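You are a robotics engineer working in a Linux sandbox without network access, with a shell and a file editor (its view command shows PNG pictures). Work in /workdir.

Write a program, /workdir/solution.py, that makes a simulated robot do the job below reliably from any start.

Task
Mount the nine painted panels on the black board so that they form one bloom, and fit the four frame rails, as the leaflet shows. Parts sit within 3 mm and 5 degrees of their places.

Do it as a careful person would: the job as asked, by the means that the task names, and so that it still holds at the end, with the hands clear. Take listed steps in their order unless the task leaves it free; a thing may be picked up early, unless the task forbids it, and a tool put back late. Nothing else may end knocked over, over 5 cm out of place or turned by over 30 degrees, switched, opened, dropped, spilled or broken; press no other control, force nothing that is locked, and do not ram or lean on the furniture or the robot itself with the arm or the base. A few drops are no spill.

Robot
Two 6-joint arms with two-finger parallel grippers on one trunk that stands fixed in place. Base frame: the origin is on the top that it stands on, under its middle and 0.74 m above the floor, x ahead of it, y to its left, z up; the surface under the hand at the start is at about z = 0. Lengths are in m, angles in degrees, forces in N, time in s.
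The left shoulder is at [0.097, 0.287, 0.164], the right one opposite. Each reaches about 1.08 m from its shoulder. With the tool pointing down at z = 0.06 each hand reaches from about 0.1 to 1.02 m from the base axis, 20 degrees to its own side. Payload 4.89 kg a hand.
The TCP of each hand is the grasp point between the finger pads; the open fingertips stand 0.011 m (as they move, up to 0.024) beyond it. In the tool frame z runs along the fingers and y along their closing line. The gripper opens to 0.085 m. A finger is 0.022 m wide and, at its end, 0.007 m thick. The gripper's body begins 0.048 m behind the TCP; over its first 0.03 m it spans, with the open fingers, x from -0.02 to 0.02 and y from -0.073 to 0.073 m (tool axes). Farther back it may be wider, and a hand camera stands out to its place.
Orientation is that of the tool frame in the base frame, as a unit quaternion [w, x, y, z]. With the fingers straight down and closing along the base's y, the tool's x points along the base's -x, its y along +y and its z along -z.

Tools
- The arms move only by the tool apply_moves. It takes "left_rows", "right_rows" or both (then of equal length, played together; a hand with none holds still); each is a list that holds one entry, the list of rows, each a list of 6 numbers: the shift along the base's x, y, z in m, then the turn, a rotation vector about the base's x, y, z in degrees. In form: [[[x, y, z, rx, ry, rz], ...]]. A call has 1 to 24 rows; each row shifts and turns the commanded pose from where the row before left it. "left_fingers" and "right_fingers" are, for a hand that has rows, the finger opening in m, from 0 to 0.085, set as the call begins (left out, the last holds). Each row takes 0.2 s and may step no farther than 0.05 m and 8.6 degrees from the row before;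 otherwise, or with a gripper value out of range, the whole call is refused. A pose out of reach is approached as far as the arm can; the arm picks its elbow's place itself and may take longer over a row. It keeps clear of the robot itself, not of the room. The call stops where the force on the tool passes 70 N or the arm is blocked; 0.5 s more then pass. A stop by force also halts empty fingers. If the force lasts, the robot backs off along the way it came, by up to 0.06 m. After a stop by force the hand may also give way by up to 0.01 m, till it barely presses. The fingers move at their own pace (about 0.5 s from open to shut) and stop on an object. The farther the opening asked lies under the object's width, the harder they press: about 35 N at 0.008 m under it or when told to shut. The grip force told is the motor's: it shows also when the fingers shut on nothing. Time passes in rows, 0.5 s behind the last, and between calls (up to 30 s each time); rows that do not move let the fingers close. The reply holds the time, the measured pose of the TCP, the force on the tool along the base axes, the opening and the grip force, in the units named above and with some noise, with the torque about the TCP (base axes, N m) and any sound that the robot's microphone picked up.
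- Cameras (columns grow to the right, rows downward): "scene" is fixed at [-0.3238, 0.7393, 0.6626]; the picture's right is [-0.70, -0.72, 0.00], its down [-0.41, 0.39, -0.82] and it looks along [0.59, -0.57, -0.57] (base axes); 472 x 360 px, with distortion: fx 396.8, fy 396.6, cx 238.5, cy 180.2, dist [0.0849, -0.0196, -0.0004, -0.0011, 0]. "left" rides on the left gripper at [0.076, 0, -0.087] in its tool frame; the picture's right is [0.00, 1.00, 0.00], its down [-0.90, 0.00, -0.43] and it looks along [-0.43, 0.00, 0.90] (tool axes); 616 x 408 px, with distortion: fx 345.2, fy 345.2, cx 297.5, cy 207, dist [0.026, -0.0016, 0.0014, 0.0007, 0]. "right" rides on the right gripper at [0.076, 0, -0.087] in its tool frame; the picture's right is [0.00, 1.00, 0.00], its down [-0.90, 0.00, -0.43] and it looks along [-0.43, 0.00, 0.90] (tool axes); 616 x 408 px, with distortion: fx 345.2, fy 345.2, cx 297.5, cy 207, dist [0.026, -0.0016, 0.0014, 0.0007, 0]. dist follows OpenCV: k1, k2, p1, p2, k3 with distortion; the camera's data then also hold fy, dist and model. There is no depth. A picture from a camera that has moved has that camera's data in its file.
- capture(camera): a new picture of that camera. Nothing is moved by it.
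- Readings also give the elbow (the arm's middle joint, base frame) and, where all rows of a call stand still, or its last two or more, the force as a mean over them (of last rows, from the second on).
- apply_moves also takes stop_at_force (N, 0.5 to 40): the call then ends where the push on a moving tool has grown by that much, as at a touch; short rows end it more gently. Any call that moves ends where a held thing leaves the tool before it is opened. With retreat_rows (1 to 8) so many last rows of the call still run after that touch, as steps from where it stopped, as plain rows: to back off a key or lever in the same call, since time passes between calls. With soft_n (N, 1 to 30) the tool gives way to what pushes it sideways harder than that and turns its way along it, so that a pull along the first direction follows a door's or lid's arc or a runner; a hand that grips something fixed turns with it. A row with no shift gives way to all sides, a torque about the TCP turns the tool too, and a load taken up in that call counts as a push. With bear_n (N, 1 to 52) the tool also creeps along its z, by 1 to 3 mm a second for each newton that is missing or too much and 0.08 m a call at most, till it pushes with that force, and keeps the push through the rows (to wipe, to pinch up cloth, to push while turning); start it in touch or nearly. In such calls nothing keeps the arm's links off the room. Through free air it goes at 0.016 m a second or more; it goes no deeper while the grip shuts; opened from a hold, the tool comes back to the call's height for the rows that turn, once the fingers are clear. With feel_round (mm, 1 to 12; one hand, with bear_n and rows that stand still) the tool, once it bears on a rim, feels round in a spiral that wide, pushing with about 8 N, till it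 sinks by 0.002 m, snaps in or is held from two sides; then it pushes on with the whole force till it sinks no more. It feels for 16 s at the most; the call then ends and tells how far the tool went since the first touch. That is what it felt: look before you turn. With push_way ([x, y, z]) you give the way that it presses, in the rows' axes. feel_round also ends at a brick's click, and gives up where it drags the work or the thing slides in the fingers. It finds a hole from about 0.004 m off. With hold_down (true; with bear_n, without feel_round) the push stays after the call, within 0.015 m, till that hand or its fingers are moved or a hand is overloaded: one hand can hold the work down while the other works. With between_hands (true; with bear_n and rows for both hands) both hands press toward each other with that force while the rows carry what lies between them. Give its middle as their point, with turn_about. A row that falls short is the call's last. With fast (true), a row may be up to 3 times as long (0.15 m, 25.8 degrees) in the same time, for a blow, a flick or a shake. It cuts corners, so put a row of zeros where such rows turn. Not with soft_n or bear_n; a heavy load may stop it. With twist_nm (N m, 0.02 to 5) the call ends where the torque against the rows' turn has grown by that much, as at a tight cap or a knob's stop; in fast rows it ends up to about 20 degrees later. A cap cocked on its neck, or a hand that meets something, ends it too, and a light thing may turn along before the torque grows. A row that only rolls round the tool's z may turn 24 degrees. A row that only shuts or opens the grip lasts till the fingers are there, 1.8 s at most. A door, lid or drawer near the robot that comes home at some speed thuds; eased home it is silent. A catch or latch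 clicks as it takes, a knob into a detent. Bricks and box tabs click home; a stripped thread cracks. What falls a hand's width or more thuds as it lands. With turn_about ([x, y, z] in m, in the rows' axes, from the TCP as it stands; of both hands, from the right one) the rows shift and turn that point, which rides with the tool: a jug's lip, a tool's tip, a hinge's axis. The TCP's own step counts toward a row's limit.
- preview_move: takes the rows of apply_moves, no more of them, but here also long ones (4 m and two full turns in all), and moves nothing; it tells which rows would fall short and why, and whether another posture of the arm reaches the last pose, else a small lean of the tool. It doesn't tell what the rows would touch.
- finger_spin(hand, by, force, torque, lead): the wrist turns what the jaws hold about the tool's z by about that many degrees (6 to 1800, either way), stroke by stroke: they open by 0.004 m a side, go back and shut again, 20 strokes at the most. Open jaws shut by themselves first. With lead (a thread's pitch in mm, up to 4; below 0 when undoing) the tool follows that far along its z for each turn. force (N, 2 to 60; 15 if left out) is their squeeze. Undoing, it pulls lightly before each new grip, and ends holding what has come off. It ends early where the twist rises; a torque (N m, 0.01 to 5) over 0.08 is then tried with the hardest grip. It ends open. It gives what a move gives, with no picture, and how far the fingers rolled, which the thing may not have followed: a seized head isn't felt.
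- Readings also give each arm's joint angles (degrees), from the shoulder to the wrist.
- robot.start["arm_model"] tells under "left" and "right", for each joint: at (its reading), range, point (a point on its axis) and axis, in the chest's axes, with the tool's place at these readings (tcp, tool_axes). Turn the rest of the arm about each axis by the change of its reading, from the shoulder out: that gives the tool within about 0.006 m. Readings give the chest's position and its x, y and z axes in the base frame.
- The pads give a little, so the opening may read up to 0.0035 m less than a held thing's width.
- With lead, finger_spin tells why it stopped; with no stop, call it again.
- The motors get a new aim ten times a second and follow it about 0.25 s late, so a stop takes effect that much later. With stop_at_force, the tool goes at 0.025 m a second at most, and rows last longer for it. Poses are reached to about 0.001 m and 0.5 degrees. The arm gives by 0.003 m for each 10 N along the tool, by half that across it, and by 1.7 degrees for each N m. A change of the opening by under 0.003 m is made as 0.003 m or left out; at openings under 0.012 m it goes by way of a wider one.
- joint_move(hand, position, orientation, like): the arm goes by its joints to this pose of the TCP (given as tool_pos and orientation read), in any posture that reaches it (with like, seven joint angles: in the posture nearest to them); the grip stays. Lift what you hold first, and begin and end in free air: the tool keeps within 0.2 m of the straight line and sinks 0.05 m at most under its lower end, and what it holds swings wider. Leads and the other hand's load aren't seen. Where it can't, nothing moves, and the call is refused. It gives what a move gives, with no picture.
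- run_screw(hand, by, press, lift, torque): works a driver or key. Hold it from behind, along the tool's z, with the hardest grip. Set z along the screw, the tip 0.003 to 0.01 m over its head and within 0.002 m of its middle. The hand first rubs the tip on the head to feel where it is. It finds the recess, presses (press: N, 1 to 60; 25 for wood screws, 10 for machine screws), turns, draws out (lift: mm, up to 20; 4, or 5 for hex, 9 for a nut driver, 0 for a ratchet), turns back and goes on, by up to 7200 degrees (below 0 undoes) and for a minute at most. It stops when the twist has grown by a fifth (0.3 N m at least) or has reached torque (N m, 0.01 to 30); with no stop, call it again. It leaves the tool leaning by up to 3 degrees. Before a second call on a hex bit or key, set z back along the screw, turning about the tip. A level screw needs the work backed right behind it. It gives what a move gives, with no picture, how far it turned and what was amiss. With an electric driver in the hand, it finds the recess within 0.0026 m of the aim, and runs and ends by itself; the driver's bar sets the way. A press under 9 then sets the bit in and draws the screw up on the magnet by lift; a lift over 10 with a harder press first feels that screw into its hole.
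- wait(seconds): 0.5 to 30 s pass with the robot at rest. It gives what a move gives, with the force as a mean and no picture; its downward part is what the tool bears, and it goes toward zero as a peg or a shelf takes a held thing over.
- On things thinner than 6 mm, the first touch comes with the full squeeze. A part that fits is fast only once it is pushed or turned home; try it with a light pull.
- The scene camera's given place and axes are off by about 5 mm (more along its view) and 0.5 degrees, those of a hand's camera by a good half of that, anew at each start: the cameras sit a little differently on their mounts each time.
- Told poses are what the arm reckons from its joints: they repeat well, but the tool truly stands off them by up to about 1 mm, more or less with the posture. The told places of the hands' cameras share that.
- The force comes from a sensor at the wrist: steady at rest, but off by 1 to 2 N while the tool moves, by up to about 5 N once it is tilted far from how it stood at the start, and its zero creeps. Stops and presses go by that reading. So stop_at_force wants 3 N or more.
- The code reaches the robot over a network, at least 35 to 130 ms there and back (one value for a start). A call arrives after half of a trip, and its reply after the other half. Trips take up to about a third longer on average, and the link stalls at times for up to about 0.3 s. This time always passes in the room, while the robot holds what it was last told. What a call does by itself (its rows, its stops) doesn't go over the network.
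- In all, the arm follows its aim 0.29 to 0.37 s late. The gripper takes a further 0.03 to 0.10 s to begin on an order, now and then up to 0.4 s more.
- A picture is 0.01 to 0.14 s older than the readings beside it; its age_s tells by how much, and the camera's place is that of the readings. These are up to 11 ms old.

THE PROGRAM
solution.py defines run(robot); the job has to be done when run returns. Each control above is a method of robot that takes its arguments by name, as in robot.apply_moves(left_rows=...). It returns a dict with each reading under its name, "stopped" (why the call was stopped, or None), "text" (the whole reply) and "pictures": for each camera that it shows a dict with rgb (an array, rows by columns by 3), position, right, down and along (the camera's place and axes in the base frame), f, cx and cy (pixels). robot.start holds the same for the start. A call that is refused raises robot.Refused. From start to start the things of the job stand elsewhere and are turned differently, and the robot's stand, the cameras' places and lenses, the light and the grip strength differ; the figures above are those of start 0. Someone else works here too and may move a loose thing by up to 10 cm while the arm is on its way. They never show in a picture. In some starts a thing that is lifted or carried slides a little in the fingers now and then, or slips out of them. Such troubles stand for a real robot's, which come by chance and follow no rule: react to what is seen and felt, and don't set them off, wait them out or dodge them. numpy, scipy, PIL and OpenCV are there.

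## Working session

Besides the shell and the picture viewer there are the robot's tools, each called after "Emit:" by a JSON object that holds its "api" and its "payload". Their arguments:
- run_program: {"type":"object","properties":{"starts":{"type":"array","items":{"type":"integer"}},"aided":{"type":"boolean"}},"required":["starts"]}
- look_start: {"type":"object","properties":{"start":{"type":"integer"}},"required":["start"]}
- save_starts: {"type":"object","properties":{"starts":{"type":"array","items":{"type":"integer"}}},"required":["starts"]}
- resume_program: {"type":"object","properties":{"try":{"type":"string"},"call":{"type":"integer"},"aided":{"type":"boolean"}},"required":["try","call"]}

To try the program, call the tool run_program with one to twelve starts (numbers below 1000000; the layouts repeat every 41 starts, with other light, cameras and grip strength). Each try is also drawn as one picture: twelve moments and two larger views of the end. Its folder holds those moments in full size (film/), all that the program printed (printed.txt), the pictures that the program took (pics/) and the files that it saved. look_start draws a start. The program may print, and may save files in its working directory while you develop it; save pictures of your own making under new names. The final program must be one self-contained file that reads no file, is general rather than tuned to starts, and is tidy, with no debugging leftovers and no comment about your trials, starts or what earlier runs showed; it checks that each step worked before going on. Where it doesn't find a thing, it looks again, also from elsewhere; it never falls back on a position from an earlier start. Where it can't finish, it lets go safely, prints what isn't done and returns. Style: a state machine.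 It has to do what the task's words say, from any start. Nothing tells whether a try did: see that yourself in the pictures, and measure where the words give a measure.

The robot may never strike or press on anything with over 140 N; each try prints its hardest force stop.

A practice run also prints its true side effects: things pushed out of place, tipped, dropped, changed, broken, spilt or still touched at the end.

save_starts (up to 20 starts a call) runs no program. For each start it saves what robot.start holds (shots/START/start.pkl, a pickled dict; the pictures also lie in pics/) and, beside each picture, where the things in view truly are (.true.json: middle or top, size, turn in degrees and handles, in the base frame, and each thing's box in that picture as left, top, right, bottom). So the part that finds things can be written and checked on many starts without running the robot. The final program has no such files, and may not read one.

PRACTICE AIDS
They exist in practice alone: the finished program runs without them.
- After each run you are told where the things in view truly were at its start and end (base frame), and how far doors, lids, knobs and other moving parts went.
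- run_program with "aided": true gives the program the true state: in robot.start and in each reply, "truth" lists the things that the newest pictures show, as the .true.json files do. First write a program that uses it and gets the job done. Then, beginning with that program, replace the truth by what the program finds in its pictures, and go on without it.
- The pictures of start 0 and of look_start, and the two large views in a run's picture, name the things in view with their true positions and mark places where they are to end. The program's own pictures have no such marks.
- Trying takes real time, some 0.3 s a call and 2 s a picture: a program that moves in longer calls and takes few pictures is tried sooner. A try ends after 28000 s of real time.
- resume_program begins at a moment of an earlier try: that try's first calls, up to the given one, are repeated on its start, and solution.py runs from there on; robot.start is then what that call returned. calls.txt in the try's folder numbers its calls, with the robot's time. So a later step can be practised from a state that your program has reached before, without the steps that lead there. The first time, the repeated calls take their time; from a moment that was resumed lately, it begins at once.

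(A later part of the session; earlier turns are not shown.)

View /workdir/v/a.png

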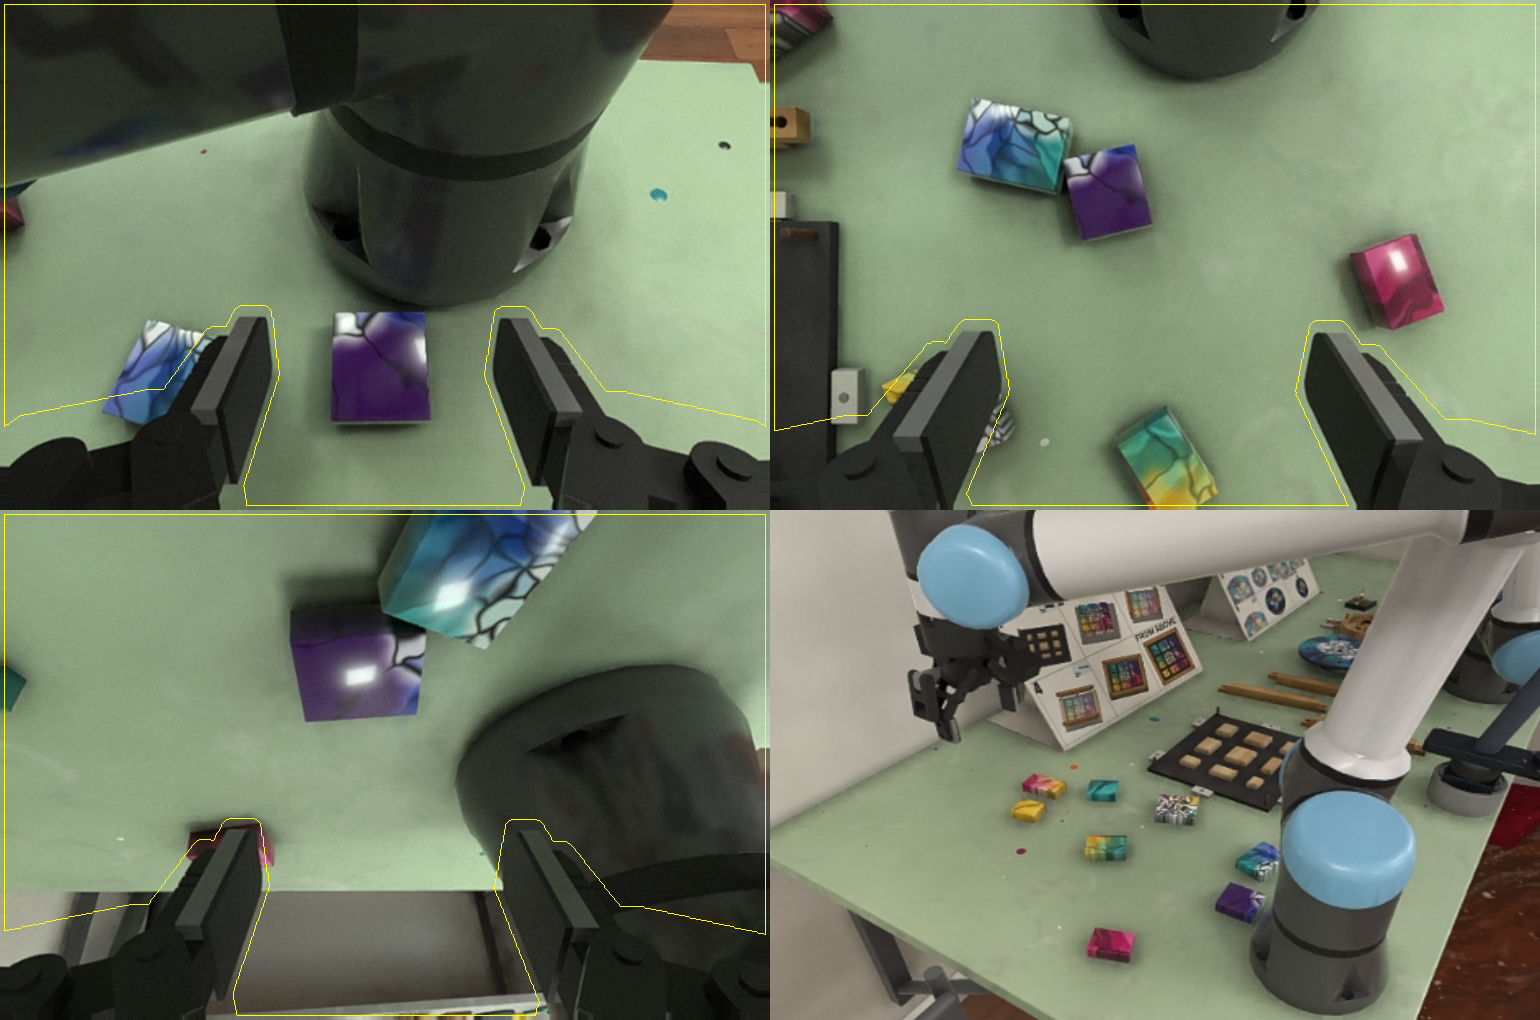

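```bash
cd /workdir && ls && wc -l src/*.py && cat src/a_geometry.py src/b_models.py
```

```text
pics
runs
shots
solution.py
src
start0
tools
v
  149 src/a_geometry.py
  158 src/b_models.py
  306 src/c_vision.py
  179 src/d_arm.py
  207 src/e_scene.py
  225 src/f_motion.py
  254 src/g_grasps.py
  301 src/h_job.py
 1779 total
"""Mounts nine painted panels and four frame rails on the black board of the "Framed Bloom" kit.

The hand cameras find the parts by fitting models of them, and are calibrated on the board.
A state machine then takes the parts in the leaflet's order and checks each step.
Lengths are in metres, angles in degrees, and poses are 4 x 4 matrices in the base frame.
"""
import base64
import itertools
import re
from dataclasses import dataclass, field

import cv2
import numpy as np
from scipy.optimize import least_squares
from scipy.spatial import ConvexHull
from scipy.spatial.transform import Rotation

# ---------------------------------------------------------------- geometry

UP = np.array([0.0, 0.0, 1.0])


def pose(shift=(0, 0, 0), turn=(0, 0, 0)):
    """Pose, or stack of poses, from a shift and a rotation vector."""
    shift, turn = np.broadcast_arrays(np.asarray(shift, float), np.asarray(turn, float))
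    result = np.tile(np.eye(4), shift.shape[:-1] + (1, 1))
    result[..., :3, :3] = Rotation.from_rotvec(np.radians(turn)).as_matrix()
    result[..., :3, 3] = shift
    return result


def flat_pose(x, y, z, yaw):
    x, y, z, yaw = np.broadcast_arrays(x, y, z, yaw)
    return pose(np.stack([x, y, z], -1), yaw[..., None] * UP)


def shifted(frame, shift):
    result = frame.copy()
    result[..., :3, 3] += shift
    return result


def inverse(frame):
    return np.linalg.inv(frame)


def rotate(frame, vectors):
    return vectors @ np.swapaxes(frame[..., :3, :3], -1, -2)


def apply(frame, points):
    return rotate(frame, points) + frame[..., None, :3, 3]


def turn_between(start, end):
    """Rotation vector, about the base axes, that turns one pose into another."""
    return Rotation.from_matrix(rotate(start, end[..., :3, :3])).as_rotvec(degrees=True)


def gap_between(start, end):
    return norm(end[..., :3, 3] - start[..., :3, 3]), norm(turn_between(start, end))


def yaw_of(frame):
    return np.degrees(np.arctan2(frame[1, 0], frame[0, 0]))


def tilt_of(frame):
    return np.degrees(np.arccos(np.clip(frame[2, 2], -1, 1)))


def norm(vectors):
    return np.linalg.norm(vectors, axis=-1)


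def unit(vectors):
    return vectors / np.maximum(norm(vectors), 1e-12)[..., None]


def dot(a, b):
    return (a * b).sum(-1)


def grid(*axes):
    return np.stack(np.meshgrid(*axes, indexing="ij"), -1).reshape(-1, len(axes)).astype(float)


def spread(low, high, step):
    """Middles of equal cells, about one step wide, between two bounds."""
    count = max(1, round((high - low) / step))
    return low + (np.arange(count) + 0.5) * (high - low) / count


def circle(radius, z, count):
    angle = np.arange(count) * 2 * np.pi / count
    return np.c_[radius * np.cos(angle), radius * np.sin(angle), np.full(count, z)]


def segment_distances(first, second):
    """Distances between all segments (..., n, 2, 3) and all segments (..., m, 2, 3)."""
    u = (first[..., 1, :] - first[..., 0, :])[..., :, None, :]
    v = (second[..., 1, :] - second[..., 0, :])[..., None, :, :]
    w = first[..., :, None, 0, :] - second[..., None, :, 0, :]
    uu, vv, uv, uw, vw = dot(u, u) + 1e-12, dot(v, v) + 1e-12, dot(u, v), dot(u, w), dot(v, w)
    s = np.clip((uv * vw - uw * vv) / (uu * vv - uv * uv + 1e-14), 0, 1)
    t = np.clip((uv * s + vw) / vv, 0, 1)
    s = np.clip((uv * t - uw) / uu, 0, 1)
    return norm(w + s[..., None] * u - t[..., None] * v)


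@dataclass
class Solid:
    """Convex body: its corners, and its faces as outward normals with offsets."""
    corners: np.ndarray
    normals: np.ndarray
    offsets: np.ndarray

    @staticmethod
    def around(points):
        points = np.asarray(points, float)
        planes = ConvexHull(points).equations
        planes = planes[np.unique(planes.round(5) + 0.0, axis=0, return_index=True)[1]]
        return Solid(points, planes[:, :3], planes[:, 3])

    @staticmethod
    def box(xs, ys, zs):
        return Solid.around(grid(xs, ys, zs))

    def at(self, frame):
        normals = rotate(frame, self.normals)
        return Solid(apply(frame, self.corners), normals, self.offsets - normals @ frame[:3, 3])

    def distance(self, points):
        """Signed distance; beside edges and corners it errs on the near side."""
        return (points @ self.normals.T + self.offsets).max(-1)

    def hides(self, points, eye, margin=-0.0002):
        """Which points have this body, grown by the margin, between them and the eye."""
        outside = points @ self.normals.T + self.offsets - margin
        rate = (eye - points) @ self.normals.T
        crossing = -outside / np.where(np.abs(rate) < 1e-12, 1e-12, rate)
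        enter = np.where(rate <= -1e-12, crossing, 0).max(-1)
        leave = np.where(rate > -1e-12, crossing, 1).min(-1)
        return np.maximum(enter, 0) < np.minimum(leave, 1)

    def edges(self):
        on_face = np.abs(self.corners @ self.normals.T + self.offsets) < 1e-6
        pairs = itertools.combinations(range(len(self.corners)), 2)
        return [self.corners[[a, b]] for a, b in pairs if (on_face[a] & on_face[b]).sum() >= 2]


# ---------------------------------------------------------------- models of the things

# Board frame: x runs from the near row to the far row of the leaflet's top view, y to its left.
BOARD_HALF = np.array([0.107, 0.114])
BOARD_TOP, BLOCK_TOP, PIN_TOP = 0.009, 0.019, 0.031
PINS = BOARD_HALF - 0.009
ROWS = ((0.0555, 0.043), (-0.005, 0.054), (-0.0605, 0.033))         # middle, depth
COLUMNS = ((0.065, 0.038), (0.005, 0.058), (-0.06, 0.048))          # middle, width
PANEL_GAP, PANEL_HEIGHT, PANEL_WALL = 0.012, 0.018, 0.0075
RAIL_WIDTH, RAIL_HEIGHT, RAIL_LAP, HOLE_RADIUS = 0.018, 0.022, 0.0185, 0.0035
CLOCK_RADIUS, CLOCK_HEIGHTS = 0.085, (0.03, 0.038)
LEAFLET_HALF, LEAFLET_HEIGHT, LEAFLET_RIDGE = np.array([0.0965, 0.21]), 0.265, 0.0885

TABLE_RGB = np.array([140.0, 160.0, 128.0])
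BOARD_RGB, BLOCK_RGB, RAIL_RGB = (50, 48, 48), (188, 158, 108), (150, 117, 74)
PAPER_RGB, CLOCK_RGB = (178, 176, 168), (38, 58, 88)
PAINT_BLURS = np.array([0.0007, 0.0012, 0.0019, 0.003])

# The bloom as the leaflet shows it from above, without the gaps: a WebP picture, one pixel a millimetre.
BLOOM = """
@BLOOM@
"""


@dataclass(eq=False)
class Model:
    """What a thing looks like: solids, points on its edges, and coloured points on its faces."""
    name: str
    solids: list
    edge_points: np.ndarray
    edge_ways: np.ndarray
    edge_normals: np.ndarray            # the two faces that meet at each edge point
    skin_points: np.ndarray
    skin_normals: np.ndarray
    skin_colours: np.ndarray            # one set for each of PAINT_BLURS
    half: np.ndarray
    crease_weight: float = 0.6          # of edges between two faces in view, against outline edges
    patterned: bool = False
    mottle: float = 1.0                 # how far its colours may stray, in clear differences
    turn_range: float = 360.0
    turn_step: float = 12.0


def edge_samples(solid, step, wanted=lambda middle: True, shortest=0.008):
    """Rows of point, direction and the two face normals, along the edges of a solid."""
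    rows = []
    for start, end in solid.edges():
        length = norm(end - start)
        on_edge = np.abs(solid.normals @ (start + end) / 2 + solid.offsets) < 1e-6
        if length >= shortest:
            points = start + spread(0.001, length - 0.001, step)[:, None] * unit(end - start)
            rows += [[point, unit(end - start), *solid.normals[on_edge][:2]] for point in points if wanted(point)]
    return rows


def ring_samples(middle, radius, count):
    return [[middle + point, unit(np.cross(UP, point)), UP, -UP] for point in circle(radius, 0, count)]


def build_model(name, solids, edges, patches, half, **traits):
    """Patches are (points, normal, colour); the colour is one for all, or one for each blur and point."""
    edges = np.array(edges)
    normals = np.vstack([np.broadcast_to(normal, points.shape) for points, normal, _ in patches])
    colours = np.concatenate([np.broadcast_to(colour, (len(PAINT_BLURS),) + points.shape)
                              for points, _, colour in patches], 1)
    return Model(name, solids, edges[:, 0], edges[:, 1], edges[:, 2:], np.vstack([patch[0] for patch in patches]),
                 normals, colour_features(colours), np.array(half), **traits)


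def panel_model(bloom, row, column):
    depth, width = ROWS[row][1], COLUMNS[column][1]
    top, left = (round(1000 * sum(size for _, size in cells)) for cells in (ROWS[:row], COLUMNS[:column]))
    paint = bloom[top:top + round(1000 * depth), left:left + round(1000 * width)]
    half = np.array([depth, width, PANEL_HEIGHT]) / 2
    box = Solid.box(*np.c_[-half, half])
    points = grid(*(spread(-h + 0.002, h - 0.002, 0.003) for h in half[:2]), (half[2],))
    pixels = (1000 * (half[:2] - points[:, :2]) - 0.5)[:, ::-1]
    colours = [sample(cv2.GaussianBlur(paint, (0, 0), 1000 * blur), pixels) for blur in PAINT_BLURS]
    return build_model(f"panel {3 * row + column + 1}", [box], edge_samples(box, 0.004), [(points, UP, colours)],
                       half, patterned=True)


def rail_model(name, length, tabs_up):
    """A bar with half-lapped ends; its tabs lie at the top or at the bottom."""
    half = np.array([length, RAIL_WIDTH, RAIL_HEIGHT]) / 2
    shoulder, sides = half[0] - RAIL_LAP, (-half[1], half[1])
    tab_top = half[2] if tabs_up else 0.0
    body = Solid.box((-shoulder, shoulder), sides, (-half[2], half[2]))
    tabs = Solid.box((-half[0], half[0]), sides, (tab_top - half[2], tab_top))
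    edges = edge_samples(body, 0.006, lambda p: abs(p[0]) < shoulder - 1e-4)
    edges += edge_samples(body, 0.002, lambda p: abs(p[0]) > shoulder - 1e-4 and (p[2] > 0) != tabs_up)
    edges += edge_samples(tabs, 0.002, lambda p: abs(p[0]) > shoulder)
    for end in (-1, 1):
        edges += ring_samples(np.array([end * (half[0] - 0.009), 0, tab_top]), HOLE_RADIUS, 14)
    patches = [(grid(spread(-shoulder, shoulder, 0.008), (-0.005, 0, 0.005), (half[2],)), UP, RAIL_RGB),
               (grid(np.outer((-1, 1), half[0] - np.array([0.003, 0.014])).ravel(), (-0.006, 0.006), (tab_top,)),
                UP, RAIL_RGB)]
    return build_model(name, [body, tabs], edges, patches, half, turn_range=180.0, turn_step=3.0)


def board_model():
    slab = Solid.box(*np.c_[-BOARD_HALF, BOARD_HALF], (0, BOARD_TOP))
    blocks = []
    for (x, depth), (y, width) in itertools.product(ROWS, COLUMNS):
        half = np.array([depth, width]) / 2 - PANEL_WALL
        levels = ((half, BOARD_TOP), (half, BLOCK_TOP - 0.0035), (half - 0.0025, BLOCK_TOP))
        blocks.append(Solid.around(np.vstack([grid(*np.c_[-h, h], (z,)) for h, z in levels]) + [x, y, 0]))
    pins = [Solid.around(np.vstack([circle(0.003, z, 8) for z in (BOARD_TOP, PIN_TOP)]) + [x, y, 0])
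            for x, y in grid(*np.c_[-PINS, PINS])]
    cleats = [Solid.box((s * 0.1075, s * 0.1235), (y - 0.015, y + 0.015), (0, 0.007))
              for s in (-1, 1) for y in (-0.0685, 0.0685)]
    cleats += [Solid.box((-0.015, 0.015), (s * 0.1145, s * 0.1305), (0, 0.007)) for s in (-1, 1)]
    edges = edge_samples(slab, 0.008, shortest=0.1) + sum((edge_samples(block, 0.005) for block in blocks), [])
    points = grid(*(spread(-h, h, 0.012) for h in BOARD_HALF), (BLOCK_TOP - 0.0005,))
    to_block = np.min([block.distance(points) for block in blocks], 0)
    patches = [(points[to_block < 0] + 0.0005 * UP, UP, BLOCK_RGB),
               (points[to_block > 0.008] * [1, 1, 0] + BOARD_TOP * UP, UP, BOARD_RGB)]
    return build_model("board", [slab] + blocks + pins + cleats, edges, patches, np.r_[BOARD_HALF, BOARD_TOP],
                       crease_weight=0.0, patterned=True, turn_step=5.0)


def clock_model():
    """The raised clock face of the neighbouring kit, which may overhang a rail."""
    low, high = CLOCK_HEIGHTS
    disc = Solid.around(np.vstack([circle(CLOCK_RADIUS + 0.001, z, 24) for z in (low, high)]))
    puck = Solid.around(np.vstack([circle(0.042, z, 12) for z in (0, low)]))
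    patches = [(np.vstack([circle(0.078, high, 24), circle(0.064, high, 24)]), UP, CLOCK_RGB),
               (circle(0.015, high, 8), UP, (112, 122, 122))]
    return build_model("clock face", [disc, puck], ring_samples(high * UP, CLOCK_RADIUS, 60), patches,
                       (CLOCK_RADIUS, CLOCK_RADIUS, high), mottle=2.2, turn_range=1.0)


def leaflet_model():
    """A card that leans back from its front edge, which lies towards -x."""
    depth, width = LEAFLET_HALF
    tent = Solid.around(np.vstack([grid((-depth, depth), (-width, width), (0,)),
                                   grid((LEAFLET_RIDGE, depth), (-width, width), (LEAFLET_HEIGHT,))]))
    slope = unit(np.array([LEAFLET_RIDGE + depth, 0, LEAFLET_HEIGHT]))
    facing = np.cross(slope, [0, 1, 0])
    on_face = lambda ups, ys: np.array([[-depth, y, 0] + up * slope for up, y in grid(ups, ys)])
    along, ups = spread(-width, width, 0.015), spread(0, 0.12, 0.015)
    edges = [[point, (0, 1, 0), facing, -UP] for point in on_face((0,), along)]
    edges += [[point, slope, facing, -facing] for point in on_face(ups, (-width, width))]
    patches = [(on_face((0.008,), along), facing, PAPER_RGB),
               (on_face(ups, (-width + 0.007, width - 0.007)), facing, PAPER_RGB),
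               (grid((-depth - 0.012,), along, (0,)), UP, TABLE_RGB),
               (grid((-depth - 0.005, -depth + 0.01), (-width - 0.015, width + 0.015), (0,)), UP, TABLE_RGB)]
    return build_model("leaflet", [tent], edges, patches, (depth, width, LEAFLET_HEIGHT), turn_step=3.0)


def kit_models():
    """The nine panels by row and column, and the two kinds of rail."""
    picture = cv2.imdecode(np.frombuffer(base64.b64decode(BLOOM), np.uint8), cv2.IMREAD_COLOR)
    bloom = picture[..., ::-1].astype(np.float32)
    panels = {cell: panel_model(bloom, *cell) for cell in itertools.product(range(3), repeat=2)}
    return panels, rail_model("short rail", 2 * BOARD_HALF[0], False), rail_model("long rail", 2 * BOARD_HALF[1], True)
```

```bash
cd /workdir && cat src/c_vision.py src/d_arm.py
```

```text
# ---------------------------------------------------------------- vision

def sample(image, pixels):
    """Image values at pixel positions of any shape; zero outside."""
    flat = np.asarray(pixels, np.float32).reshape(-1, 2)
    padded = np.pad(flat, ((0, -len(flat) % 1024 if len(flat) else 1024), (0, 0))).reshape(-1, 1024, 2)
    values = cv2.remap(image, padded, None, cv2.INTER_LINEAR)
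    return values.reshape((-1,) + image.shape[2:])[:len(flat)].reshape(pixels.shape[:-1] + image.shape[2:])


def colour_features(rgb):
    """Log brightness and two axes of chromaticity, scaled so that one is a clear difference."""
    rgb = np.asarray(rgb, np.float32)
    red, green, blue = np.moveaxis(rgb, -1, 0)
    total = red + green + blue + 45
    return np.stack([np.log(total) / 0.3, (red - green) / total / 0.07,
                     (red + green - 2 * blue) / total / 0.13], -1).astype(np.float32)


def finger_solids(opening):
    """Pads and links of the fingers in the tool frame, as the hand camera sees them."""
    tip, inner = tip_reach(opening), opening / 2
    solids = []
    for side in (-1, 1):
        slab = lambda x, ys, z: grid((-x, x), side * np.array(ys), (z,))
        solids += [Solid.around(np.vstack([slab(0.011, (inner, inner + 0.007), z) for z in (tip, tip - 0.0375)])),
                   Solid.around(np.vstack([slab(0.008, (inner + 0.007, inner + 0.0135), tip - 0.006),
                                           slab(0.008, (inner, inner + 0.016), tip - 0.04)])),
                   Solid.around(np.vstack([slab(0.015, (inner, inner + 0.014), tip - 0.037),
                                           slab(0.015, (inner + 0.02, inner + 0.034), tip - 0.044),
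                                           slab(0.02, (0.008 + inner / 4, 0.07), -0.055)]))]
    return solids


class View:
    """One picture of a hand camera, undistorted, with the layers that the fitting reads."""

    def __init__(self, picture, arm, links=np.zeros((0, 2, 3)), link_radii=np.zeros(0)):
        self.arm = arm
        self.links, self.link_radii = links, link_radii
        self.tool, self.opening = arm.pose, arm.opening
        self.lens = np.array([[picture["f"], 0, picture["cx"]], [0, picture["fy"], picture["cy"]], [0, 0, 1]])
        raw = np.asarray(picture["rgb"], np.float32)
        maps = cv2.initUndistortRectifyMap(self.lens, np.array(picture["dist"], float), None, self.lens,
                                           raw.shape[1::-1], cv2.CV_32FC1)
        self.rgb = cv2.remap(raw, *maps, cv2.INTER_CUBIC, borderMode=cv2.BORDER_REPLICATE).clip(0, 255)
        self.balance = np.ones(3, np.float32)
        self.clear = self.finger_mask()
        self.layers = {}

    @property
    def frame(self):
        return self.tool @ self.arm.mount

    def project(self, points, frames=np.eye(4)):
        """Pixels of points that are given in one frame, or in each of a stack of frames."""
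        matrices = (self.lens @ (inverse(self.frame) @ frames)[..., :3, :]).astype(np.float32)
        rays = np.float32(points) @ np.swapaxes(matrices[..., :3], -1, -2) + matrices[..., None, :, 3]
        return rays[..., :2] / np.maximum(rays[..., 2:], 1e-3)

    def finger_mask(self):
        """One where the picture shows the scene, zero on the fingers and the border."""
        mask = np.zeros(self.rgb.shape[:2], np.float32)
        mask[3:-3, 3:-3] = 1
        for solid in finger_solids(self.opening):
            outline = cv2.convexHull(self.project(solid.corners, self.tool)).round().astype(np.int32)
            cv2.fillConvexPoly(mask, outline, 0)
            cv2.polylines(mask, [outline], True, 0, 7 if self.arm.board is not None else 25)
        return mask

    def table_colour(self):
        """Median colour of the bare table, or None where too little of it shows."""
        pixels = cv2.blur(self.rgb, (5, 5))[self.clear > 0][::7]
        features, table = colour_features(pixels), colour_features(TABLE_RGB)
        chosen = (norm(features[:, 1:] - table[1:]) < 1.0) & (np.abs(features[:, 0] - table[0]) < 2.0)
        if chosen.mean() < 0.15:
            return None
        middle = np.median(features[chosen], 0)
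        return np.median(pixels[chosen & (norm((features - middle) * [0.5, 2, 2]) < 1)], 0)

    def layer(self, kind, blur):
        """Colour features, or strength and doubled direction of edges, blurred by about so many pixels."""
        level = int(np.clip(round(2 * np.log2(max(blur, 0.1))), -1, 8))
        if (kind, level) not in self.layers:
            sigma = 2 ** (level / 2)
            rgb = self.rgb * self.balance
            if kind == "colour":
                result = colour_features(cv2.GaussianBlur(rgb, (0, 0), sigma))
            else:
                soft = np.sqrt(cv2.GaussianBlur(rgb, (0, 0), 0.8) + 10)
                dx, dy = (cv2.Sobel(soft, cv2.CV_32F, *order) / 8 for order in ((1, 0), (0, 1)))
                xx, yy, xy = dot(dx, dx), dot(dy, dy), dot(dx, dy)
                result = np.dstack([xx - yy, 2 * xy]) / (xx + yy + 0.25 ** 2)[..., None]
                result = cv2.GaussianBlur(result, (0, 0), sigma) * np.float32(np.hypot(1, sigma / 1.3))
            self.layers[kind, level] = result
        return self.layers[kind, level]

    def pixels_per_metre(self, point):
        return self.lens[0, 0] / norm(point - self.frame[:3, 3])

    def sees(self, points, solids=()):
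        """Which points, given in the base frame, lie in the picture and are not hidden."""
        eye = self.frame[:3, 3]
        seen = sample(self.clear, self.project(points)) > 0.99
        seen[seen] = in_sight(np.broadcast_to(eye, points[seen].shape), points[seen], self.links, self.link_radii)
        for solid in solids:
            seen[seen] = ~solid.hides(points[seen], eye)
        return seen


def in_sight(eyes, points, links, radii):
    """Which lines of sight pass all the robot's links."""
    return (segment_distances(np.stack([eyes, points], 1), links) > radii).all(1)


def eyes_in(view, frames):
    """The camera's place in each of a stack of frames."""
    return np.einsum("nji,nj->ni", frames[:, :3, :3], view.frame[:3, 3] - frames[:, :3, 3])


def facing(eyes, points, normals):
    return eyes @ normals.T > dot(points, normals)


def edge_weights(model, eyes):
    first, second = (facing(eyes, model.edge_points, model.edge_normals[:, i]) for i in (0, 1))
    return (first ^ second) + model.crease_weight * (first & second)


def unhidden(view, model, frame, others):
    """Which skin points and edge points no solid hides, be it the model's own or another."""
    solids = [solid.at(frame) for solid in model.solids] + list(others)
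    eye = view.frame[:3, 3]
    result = []
    for points in (apply(frame, model.skin_points), apply(frame, model.edge_points)):
        hidden = [solid.hides(points, eye) for solid in solids]
        result.append(np.flatnonzero(~np.any(hidden, 0)))
    return result


def colour_match(view, model, frames, blur, chosen):
    """For each pose: likeness of the colours, correlation of the pattern, and the share in view."""
    points = model.skin_points[chosen]
    pixels = view.project(points, frames)
    weights = sample(view.clear, pixels) * facing(eyes_in(view, frames), points, model.skin_normals[chosen])
    shown = weights.sum(1) / len(points)
    weights = (weights / (weights.sum(1, keepdims=True) + 1e-6))[..., None].astype(np.float32)
    scale = view.pixels_per_metre(frames[:, :3, 3].mean(0))
    seen = sample(view.layer("colour", blur * scale), pixels)
    wanted = model.skin_colours[np.abs(PAINT_BLURS - np.hypot(blur, 1 / scale)).argmin(), chosen]
    misfit = seen - wanted
    mean = lambda shares, values: (np.swapaxes(shares, 1, 2) @ values) / (shares.sum(1, keepdims=True) + 1e-6)
    allowed = np.float32([2.0, 0.3, 0.3]) + np.float32([0, 0.12, 0.12]) * np.abs(wanted.mean(0))
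    misfit -= np.clip(mean(weights / (1 + np.maximum(misfit[..., :1], 0) ** 2), misfit), -allowed, allowed)
    glint = np.clip(misfit[..., :1] - 0.5, 0, 1) * (dot(misfit[..., 1:], wanted[:, 1:]) < 0)[..., None]
    closeness = 1 / (1 + dot(misfit, misfit) / model.mottle ** 2)[..., None]
    likeness = mean(weights * (1 - 0.7 * glint), closeness)[:, 0, 0]
    if not model.patterned:
        return likeness, likeness, shown
    trust = weights * np.sqrt(closeness) * (1 - 0.95 * glint)
    seen, wanted = seen - mean(trust, seen), wanted - mean(trust, wanted)
    products = [dot(trust[..., 0], dot(a, b)) for a, b in ((seen, wanted), (seen, seen), (wanted, wanted))]
    return likeness, products[0] / np.sqrt((products[1] + 0.01) * (products[2] + 0.01)), shown


def edge_match(view, model, frames, blur, chosen):
    """For each pose: how well edges in the picture run along the model's, from -1 to about 1."""
    points = model.edge_points[chosen]
    pixels = view.project(points, frames)
    ways = unit(view.project(points + 0.002 * model.edge_ways[chosen], frames) - pixels)
    weights = sample(view.clear, pixels) * edge_weights(model, eyes_in(view, frames))[:, chosen]
    seen = sample(view.layer("edge", blur * view.pixels_per_metre(frames[:, :3, 3].mean(0))), pixels)
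    agreement = seen[..., 0] * (ways[..., 1] ** 2 - ways[..., 0] ** 2) - seen[..., 1] * 2 * ways[..., 0] * ways[..., 1]
    return dot(weights, np.minimum(agreement, 1)) / (weights.sum(1) + 2)


def match(view, model, frames, blur, chosen, least_shown=0.6):
    """Score, up to about one, of each pose of the model in the picture."""
    likeness, pattern, shown = colour_match(view, model, frames, blur, chosen[0])
    edges = edge_match(view, model, frames, blur, chosen[1])
    return (0.35 * likeness + 0.3 * pattern + 0.35 * edges) * np.minimum(1, shown / least_shown)


def thinned(indices, count):
    return np.random.default_rng(0).permutation(indices)[:count]


def nudged(frame, steps):
    """The pose moved by steps of (shift, turn), in its own axes."""
    return frame @ pose(steps[..., :3], steps[..., 3:])


def refine(view, model, frame, leeway, others=(), least_shown=0.6, blurs=(0.003, 0.0016, 0.0008), tries=100):
    """Best pose near a guess, by sampling ever closer round it; leeway is per axis of the model."""
    random = np.random.default_rng(0)
    leeway = np.array(leeway, float)
    middle, scatter = np.zeros(6), np.diag(leeway ** 2)
    for blur in blurs:
        chosen = [thinned(indices, 140) for indices in unhidden(view, model, nudged(frame, middle), others)]
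        if min(map(len, chosen)) < 8:
            return frame, 0.0
        scatter += np.diag(np.minimum(leeway, blur * np.r_[1, 1, 1, np.full(3, 50 / norm(model.half))]) ** 2) / 4
        for _ in range(4):
            steps = random.multivariate_normal(middle, scatter, tries, method="eigh")
            steps[0] = middle
            scores = match(view, model, nudged(frame, steps), blur, chosen, least_shown)
            order = np.argsort(0.004 * dot(steps, steps / (leeway ** 2 + 1e-12)) - scores)[:tries // 6]
            offsets = steps[order] - middle
            scatter = 0.25 * scatter + 0.75 * offsets.T @ offsets / len(order)
            middle = steps[order[:tries // 10]].mean(0)
    frame = nudged(frame, middle)
    return frame, float(match(view, model, frame[None], blurs[-1], chosen, least_shown)[0])


def measure_edges(view, model, frame, reach, others=()):
    """Edges in the picture within reach (pixels) of the model's: model points, pixels, normals, weights."""
    chosen = unhidden(view, model, frame, others)[1]
    weights = edge_weights(model, eyes_in(view, frame[None]))[0, chosen]
    points = model.edge_points[chosen]
    pixels = view.project(points, frame)
    ways = unit(view.project(points + 0.002 * model.edge_ways[chosen], frame) - pixels)
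    normals = ways[:, ::-1] * [1, -1]
    offsets = np.arange(-reach - 1, reach + 1.01, 0.25)
    spots = (pixels[:, None, None] + offsets[:, None, None] * normals[:, None, None]
             + np.arange(-2, 3)[:, None] * ways[:, None, None])
    profiles = sample(view.rgb, spots).mean(2)
    slopes = norm(profiles[:, 6:] - profiles[:, :-6])
    offsets = offsets[3:-3]
    best = (slopes * np.exp(-0.5 * (offsets / reach) ** 2))[:, 1:-1].argmax(1) + 1
    near = np.abs(np.arange(len(offsets)) - best[:, None]) <= 5
    strength = (slopes * near).max(1)
    peak = np.maximum(slopes - 0.6 * strength[:, None], 0) * near + 1e-9
    found = peak @ offsets / peak.sum(1)
    good = (weights > 0) & (strength > 7) & (np.abs(found) < reach - 0.4)
    good &= sample(view.clear, spots[:, ::4, 2]).min(1) > 0.99
    weights = weights * np.minimum(1, strength / 30)
    return points[good], (pixels + found[:, None] * normals)[good], normals[good], weights[good]


def edge_misfit(view, camera, frame, edges):
    """Weighted distances, in pixels, from the model's edges to the measured ones."""
    points, pixels, normals, weights = edges
    rays = apply(inverse(camera) @ frame, points) @ view.lens.T
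    return weights * dot(rays[:, :2] / rays[:, 2:] - pixels, normals)


def solve_robustly(misfit, leeway):
    """Parameters that minimise a misfit in pixels with outliers, each held loosely to zero."""
    def terms(values):
        errors = misfit(values * leeway)
        return np.r_[np.sign(errors) * np.sqrt(np.log1p((errors / 0.5) ** 2)), values]
    return least_squares(terms, np.zeros(len(leeway)), method="lm", max_nfev=25 * len(leeway)).x * leeway


def polish(view, model, frame, leeway, others=()):
    """The pose made exact on the edges of the picture."""
    steps = np.zeros(6)
    for reach in (3.0, 2.0):
        edges = measure_edges(view, model, nudged(frame, steps), reach, others)
        steps = solve_robustly(lambda s: edge_misfit(view, view.frame, nudged(frame, s), edges), np.array(leeway))
    return nudged(frame, steps)


def search(view, model, places, turns=None, keep=3, least_shown=0.6):
    """Likely upright poses of the model, best first, with its origin at any of the places."""
    if turns is None:
        turns = np.arange(0, model.turn_range, model.turn_step)
    everything = np.arange(len(model.skin_points)), np.arange(len(model.edge_points))
    turned = pose(turn=turns[:, None] * UP)
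    frames = np.tile(turned, (len(places), 1, 1))
    frames[:, :3, 3] = np.repeat(places, len(turns), 0)
    if not len(frames):
        return []
    likeness, _, shown = colour_match(view, model, frames, 0.003, thinned(everything[0], 14))
    frames = frames[np.argsort(-likeness * np.minimum(1, shown / least_shown))[:2500]]
    scores = match(view, model, frames, 0.003, [thinned(indices, 70) for indices in everything], least_shown)
    found = []
    while len(found) < keep and scores.max() > 0.3:
        best = frames[scores.argmax()]
        found.append(best)
        corners = np.diag(model.half * [1, 1, 0])
        scores[norm(apply(frames, corners) - apply(best, corners)).max(1) < 0.6 * model.half[:2].min() + 0.008] = 0
    return found


def slide_along(view, model, frame, others, least_shown):
    """The pose of a long thing, shifted along its length to where its ends fit best."""
    steps = np.outer(np.arange(-0.06, 0.06, 0.0015), np.eye(6)[0])
    chosen = unhidden(view, model, frame, others)
    if min(map(len, chosen)) < 8:
        return frame
    return nudged(frame, steps[match(view, model, nudged(frame, steps), 0.0012, chosen, least_shown).argmax()])


def end_match(view, model, frame, others):
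    """How well the worse end of a long thing fits; an end that another thing hides doesn't count."""
    chosen = unhidden(view, model, frame, others)[1]
    scores = []
    for side in (-1, 1):
        end = chosen[side * model.edge_points[chosen, 0] > model.half[0] - 1.3 * RAIL_LAP]
        if len(end) > 25:
            in_picture = view.sees(apply(frame, model.edge_points[end])).mean() > 0.9
            scores.append(in_picture * edge_match(view, model, frame[None], 0.0008, end)[0])
    return min(scores, default=0.0)


# ---------------------------------------------------------------- the arms

POINTING_DOWN = pose(turn=(0, 180, 0))
CAMERA_MOUNT = pose((0.076, 0, -0.087)) @ pose(turn=(0, -25.5, 0)) @ pose(turn=(0, 0, 90))
MAX_OPENING = 0.085
UPPER_ARM, FOREARM, WRIST_LINK, TOOL_LENGTH, SIDE_OFFSET = 0.425, 0.392, 0.1, 0.242, 0.134
JOINT_LOW = np.array([-165, -90, 12, -60, 15, -170])
JOINT_HIGH = np.array([165, 107, 161, 265, 165, 170])
# Capsules: base, shoulder, upper arm, elbow, forearm, two wrist links, gripper, knuckles, camera, fingers.
LINK_RADII = np.array([0.095, 0.09, 0.047, 0.064, 0.052, 0.044, 0.07, 0.044, 0.022, 0.016, 0.014])
FIRST_HAND_LINK = 5
PATH_STEP, PATH_TURN = 0.01, 1.85   # between the poses of a planned path; a row covers up to four
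POST = np.array([[[0, 0, 0], [0, 0, 0.07]], [[-0.07, 0, 0.09], [0.04, 0, 0.09]], [[0, 0, 0.1], [-0.19, 0, 0.7]]])
POST_RADII = np.array([0.045, 0.02, 0.03])


def tip_reach(opening):
    """How far the fingertips stand beyond the TCP; they swing out as they close."""
    return np.sqrt(0.05715 ** 2 - (opening / 2 - 0.0052) ** 2) - 0.0325


def hand_balls(opening):
    """The fingers, knuckles, body and camera as balls in the tool frame: middles and radii."""
    tip, inner = tip_reach(opening), opening / 2
    groups = [(grid((-0.0075, 0, 0.0075), (-inner - 0.0035, inner + 0.0035), (tip - 0.0035, tip - 0.011)), 0.0036),
              (grid((-0.004, 0.004), (-inner - 0.0097, inner + 0.0097), (tip - 0.0098, tip - 0.016)), 0.0038),
              (grid((-0.005, 0.005), (-inner - 0.0075, inner + 0.0075), (tip - 0.022, tip - 0.032)), 0.007),
              (grid((0,), (-inner - 0.012, inner + 0.012), (tip - 0.046,)), 0.014),
              (grid((0,), (-0.035 - inner * 0.45, 0, 0.035 + inner * 0.45), (-0.05, -0.075)), 0.021),
              (grid((0,), (0,), (-0.1, -0.14, -0.18)), 0.045),
              (grid((-0.05,), (0,), (-0.11,)), 0.025),
              (grid((0.08,), (0,), (-0.095,)), 0.024)]
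    return np.vstack([g for g, _ in groups]), np.concatenate([np.full(len(g), r) for g, r in groups])


class Arm:
    """One arm: its kinematics, its state as last read, and what the calibration found."""

    def __init__(self, name, start):
        self.name = name
        self.side = 1 if name == "left" else -1
        self.shoulder = np.array(start["arm_model"][name]["point"][0]) + start["chest position"]
        self.read(start)
        self.mount = inverse(self.pose) @ camera_pose(start["pictures"][name])      # refined by calibration
        self.board = None               # the board's pose as this arm measures it
        self.balance = np.ones(3)       # the camera's white balance

    def read(self, reply):
        self.pose = pose(reply[self.name + "_tool_pos"])
        self.pose[:3, :3] = Rotation.from_quat(np.roll(reply[self.name + "_orientation"], -1)).as_matrix()
        self.opening = reply[self.name + "_width"]
        self.squeeze = reply[self.name + "_grasp_force"]
        self.force = np.array(reply[self.name + "_contact_force"])

    def wrist_frame(self, places, fingers):
        """Heading of the arm's plane, its two level axes, and the direction of the wrist link."""
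        reach = places - TOOL_LENGTH * fingers - self.shoulder
        radius = np.maximum(norm(reach[:, :2]), SIDE_OFFSET + 1e-6)
        heading = np.arctan2(reach[:, 1], reach[:, 0]) + self.side * np.arcsin(SIDE_OFFSET / radius)
        outward = np.c_[np.cos(heading), np.sin(heading), np.zeros(len(heading))]
        across = np.cross(UP, outward)
        return heading, outward, across, unit(np.cross(fingers, across))

    def solve(self, tools, opening=MAX_OPENING):
        """Joint angles and link capsules for a stack of tool poses."""
        places, closing, fingers = tools[:, :3, 3], tools[:, :3, 1], tools[:, :3, 2]
        heading, outward, across, link = self.wrist_frame(places, fingers)
        wrist = places - TOOL_LENGTH * fingers
        hinge = wrist - WRIST_LINK * link
        out, up = dot(hinge - self.shoulder, outward), hinge[:, 2] - self.shoulder[2]
        bend = np.arccos(np.clip((out ** 2 + up ** 2 - UPPER_ARM ** 2 - FOREARM ** 2)
                                 / (2 * UPPER_ARM * FOREARM), -1, 1))
        lift = np.arctan2(out, up) - np.arctan2(FOREARM * np.sin(bend), UPPER_ARM + FOREARM * np.cos(bend))
        ahead = -tools[:, :3, 0]
        joints = np.degrees(np.c_[-self.side * heading, lift, bend,
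                                  lift + bend + np.arctan2(link[:, 2], dot(link, outward)),
                                  np.arccos(np.clip(-self.side * dot(fingers, across), -1, 1)),
                                  self.side * np.arctan2(dot(ahead, np.cross(link, fingers)), dot(ahead, link))])
        shoulder = np.broadcast_to(self.shoulder, places.shape)
        elbow = shoulder + UPPER_ARM * (np.sin(lift)[:, None] * outward + np.cos(lift)[:, None] * UP)
        inward = -self.side * across
        knuckles, camera = places - 0.06 * fingers, (tools @ CAMERA_MOUNT)[:, :3, 3]
        ends = [(shoulder * [1, 1, 0], shoulder), (shoulder, shoulder + 0.142 * inward),
                (shoulder + 0.138 * inward, elbow + 0.138 * inward), (elbow, elbow + 0.138 * inward),
                (elbow, hinge - SIDE_OFFSET * inward), (hinge - SIDE_OFFSET * inward, hinge),
                (hinge + 0.008 * link, wrist), (wrist - 0.024 * fingers, places - 0.08 * fingers),
                (knuckles - 0.05 * closing, knuckles + 0.05 * closing), (camera, camera),
                (places - opening / 2 * closing, places + opening / 2 * closing)]
        return joints, np.array(ends).transpose(2, 0, 1, 3)

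    def links(self, tool=None):
        return self.solve((self.pose if tool is None else tool)[None])[1][0]

    def room(self, tools, other_links=None, opening=MAX_OPENING):
        """For each tool pose, the gap to the robot itself; -1 where a joint is out of range."""
        joints, links = self.solve(tools, opening)
        hand = slice(FIRST_HAND_LINK, None)
        pairs = [(hand, links[:, :3], LINK_RADII[:3]), (slice(1, None), POST, POST_RADII)]
        if other_links is not None:
            pairs.append((slice(1, None), other_links, LINK_RADII))
        gaps = [(segment_distances(links[:, mine], theirs) - LINK_RADII[mine, None] - radii).min((1, 2))
                for mine, theirs, radii in pairs]
        in_range = ((joints > JOINT_LOW) & (joints < JOINT_HIGH)).all(1)
        return np.where(in_range, np.min(gaps, 0), -1.0)

    def gap_to(self, tools, other_links):
        """For each tool pose, the gap to the other arm."""
        gaps = segment_distances(self.solve(tools)[1], other_links) - LINK_RADII[:, None] - LINK_RADII
        return gaps.min((1, 2))

    def clearance(self, tools, solids, opening, load=None):
        """For each tool pose, the gap from the hand, wrist and load (points in the tool frame) to the solids."""
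        middles, radii = hand_balls(opening)
        if load is not None:
            middles, radii = np.vstack([middles, load]), np.r_[radii, np.zeros(len(load))]
        wrist = self.solve(tools)[1][:, 4:8].reshape(len(tools), -1, 3)
        points = np.concatenate([apply(tools, middles), wrist], 1)
        radii = np.r_[radii, np.full(wrist.shape[1], 0.058)]
        gaps = np.full(len(tools), 1.0)
        low, high = points.min((0, 1)) - 0.1, points.max((0, 1)) + 0.1
        for solid in solids:
            if (solid.corners.max(0) > low).all() and (solid.corners.min(0) < high).all():
                gaps = np.minimum(gaps, (solid.distance(points) - radii).min(1))
        return gaps

    def leg(self, start, end, curved=False):
        """Tool poses along a line, or an arc round the base; the wrist rolls within its range."""
        rolls = self.solve(np.array([start, end]))[0][:, 5]
        offsets = np.array([start[:3, 3], end[:3, 3]]) - self.shoulder
        radii, bearings = norm(offsets[:, :2]), np.arctan2(offsets[:, 1], offsets[:, 0])

        def along(count):
            share = np.linspace(0, 1, count + 1)[:, None]
            blend = lambda a, b: a + share * (b - a)
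            places = blend(*offsets)
            if curved:
                places[:, :2] = blend(*radii) * np.c_[np.cos(blend(*bearings)), np.sin(blend(*bearings))]
            places += self.shoulder
            fingers = unit(blend(start[:3, 2], end[:3, 2]))
            link = self.wrist_frame(places, fingers)[3]
            roll = np.radians(self.side * blend(*rolls))
            back = -(np.cos(roll) * link + np.sin(roll) * np.cross(link, fingers))
            tools = pose(places)
            tools[:, :3, :3] = np.stack([back, np.cross(fingers, back), fingers], -1)
            return tools

        rough = along(12)
        shifts, turns = gap_between(rough[:-1], rough[1:])
        return along(max(1, int(np.ceil(12 * max(shifts.max() / PATH_STEP, turns.max() / PATH_TURN)))))[1:]

    def station(self, bearing, radius, height, roll=0.0):
        """Tool pose that points down at a place given round the arm's base; bearings count outward."""
        bearing = np.radians(self.side * bearing)
        place = self.shoulder * [1, 1, 0] + [radius * np.cos(bearing), radius * np.sin(bearing), height]
        heading = np.degrees(self.wrist_frame(place[None], -UP[None])[0][0])
        return flat_pose(*place, heading + roll) @ POINTING_DOWN


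def line(start, end, step=PATH_STEP):
    """Tool poses along a straight line with the shortest turn."""
    shift, turn = end[:3, 3] - start[:3, 3], turn_between(start, end)
    count = max(1, int(np.ceil(max(norm(shift) / step, norm(turn) / (PATH_TURN + 0.2)))))
    share = np.arange(1, count + 1)[:, None] / count
    tools = pose(turn=share * turn) @ start
    tools[:, :3, 3] = start[:3, 3] + share * shift
    return tools


def rows_along(start, tools):
    before = np.concatenate([start[None], tools[:-1]])
    return np.c_[tools[:, :3, 3] - before[:, :3, 3], turn_between(before, tools)].tolist()


def camera_pose(picture):
    frame = pose(picture["position"])
    frame[:3, :3] = Rotation.from_matrix(np.c_[picture["right"], picture["down"], picture["along"]]).as_matrix()
    return frame
```

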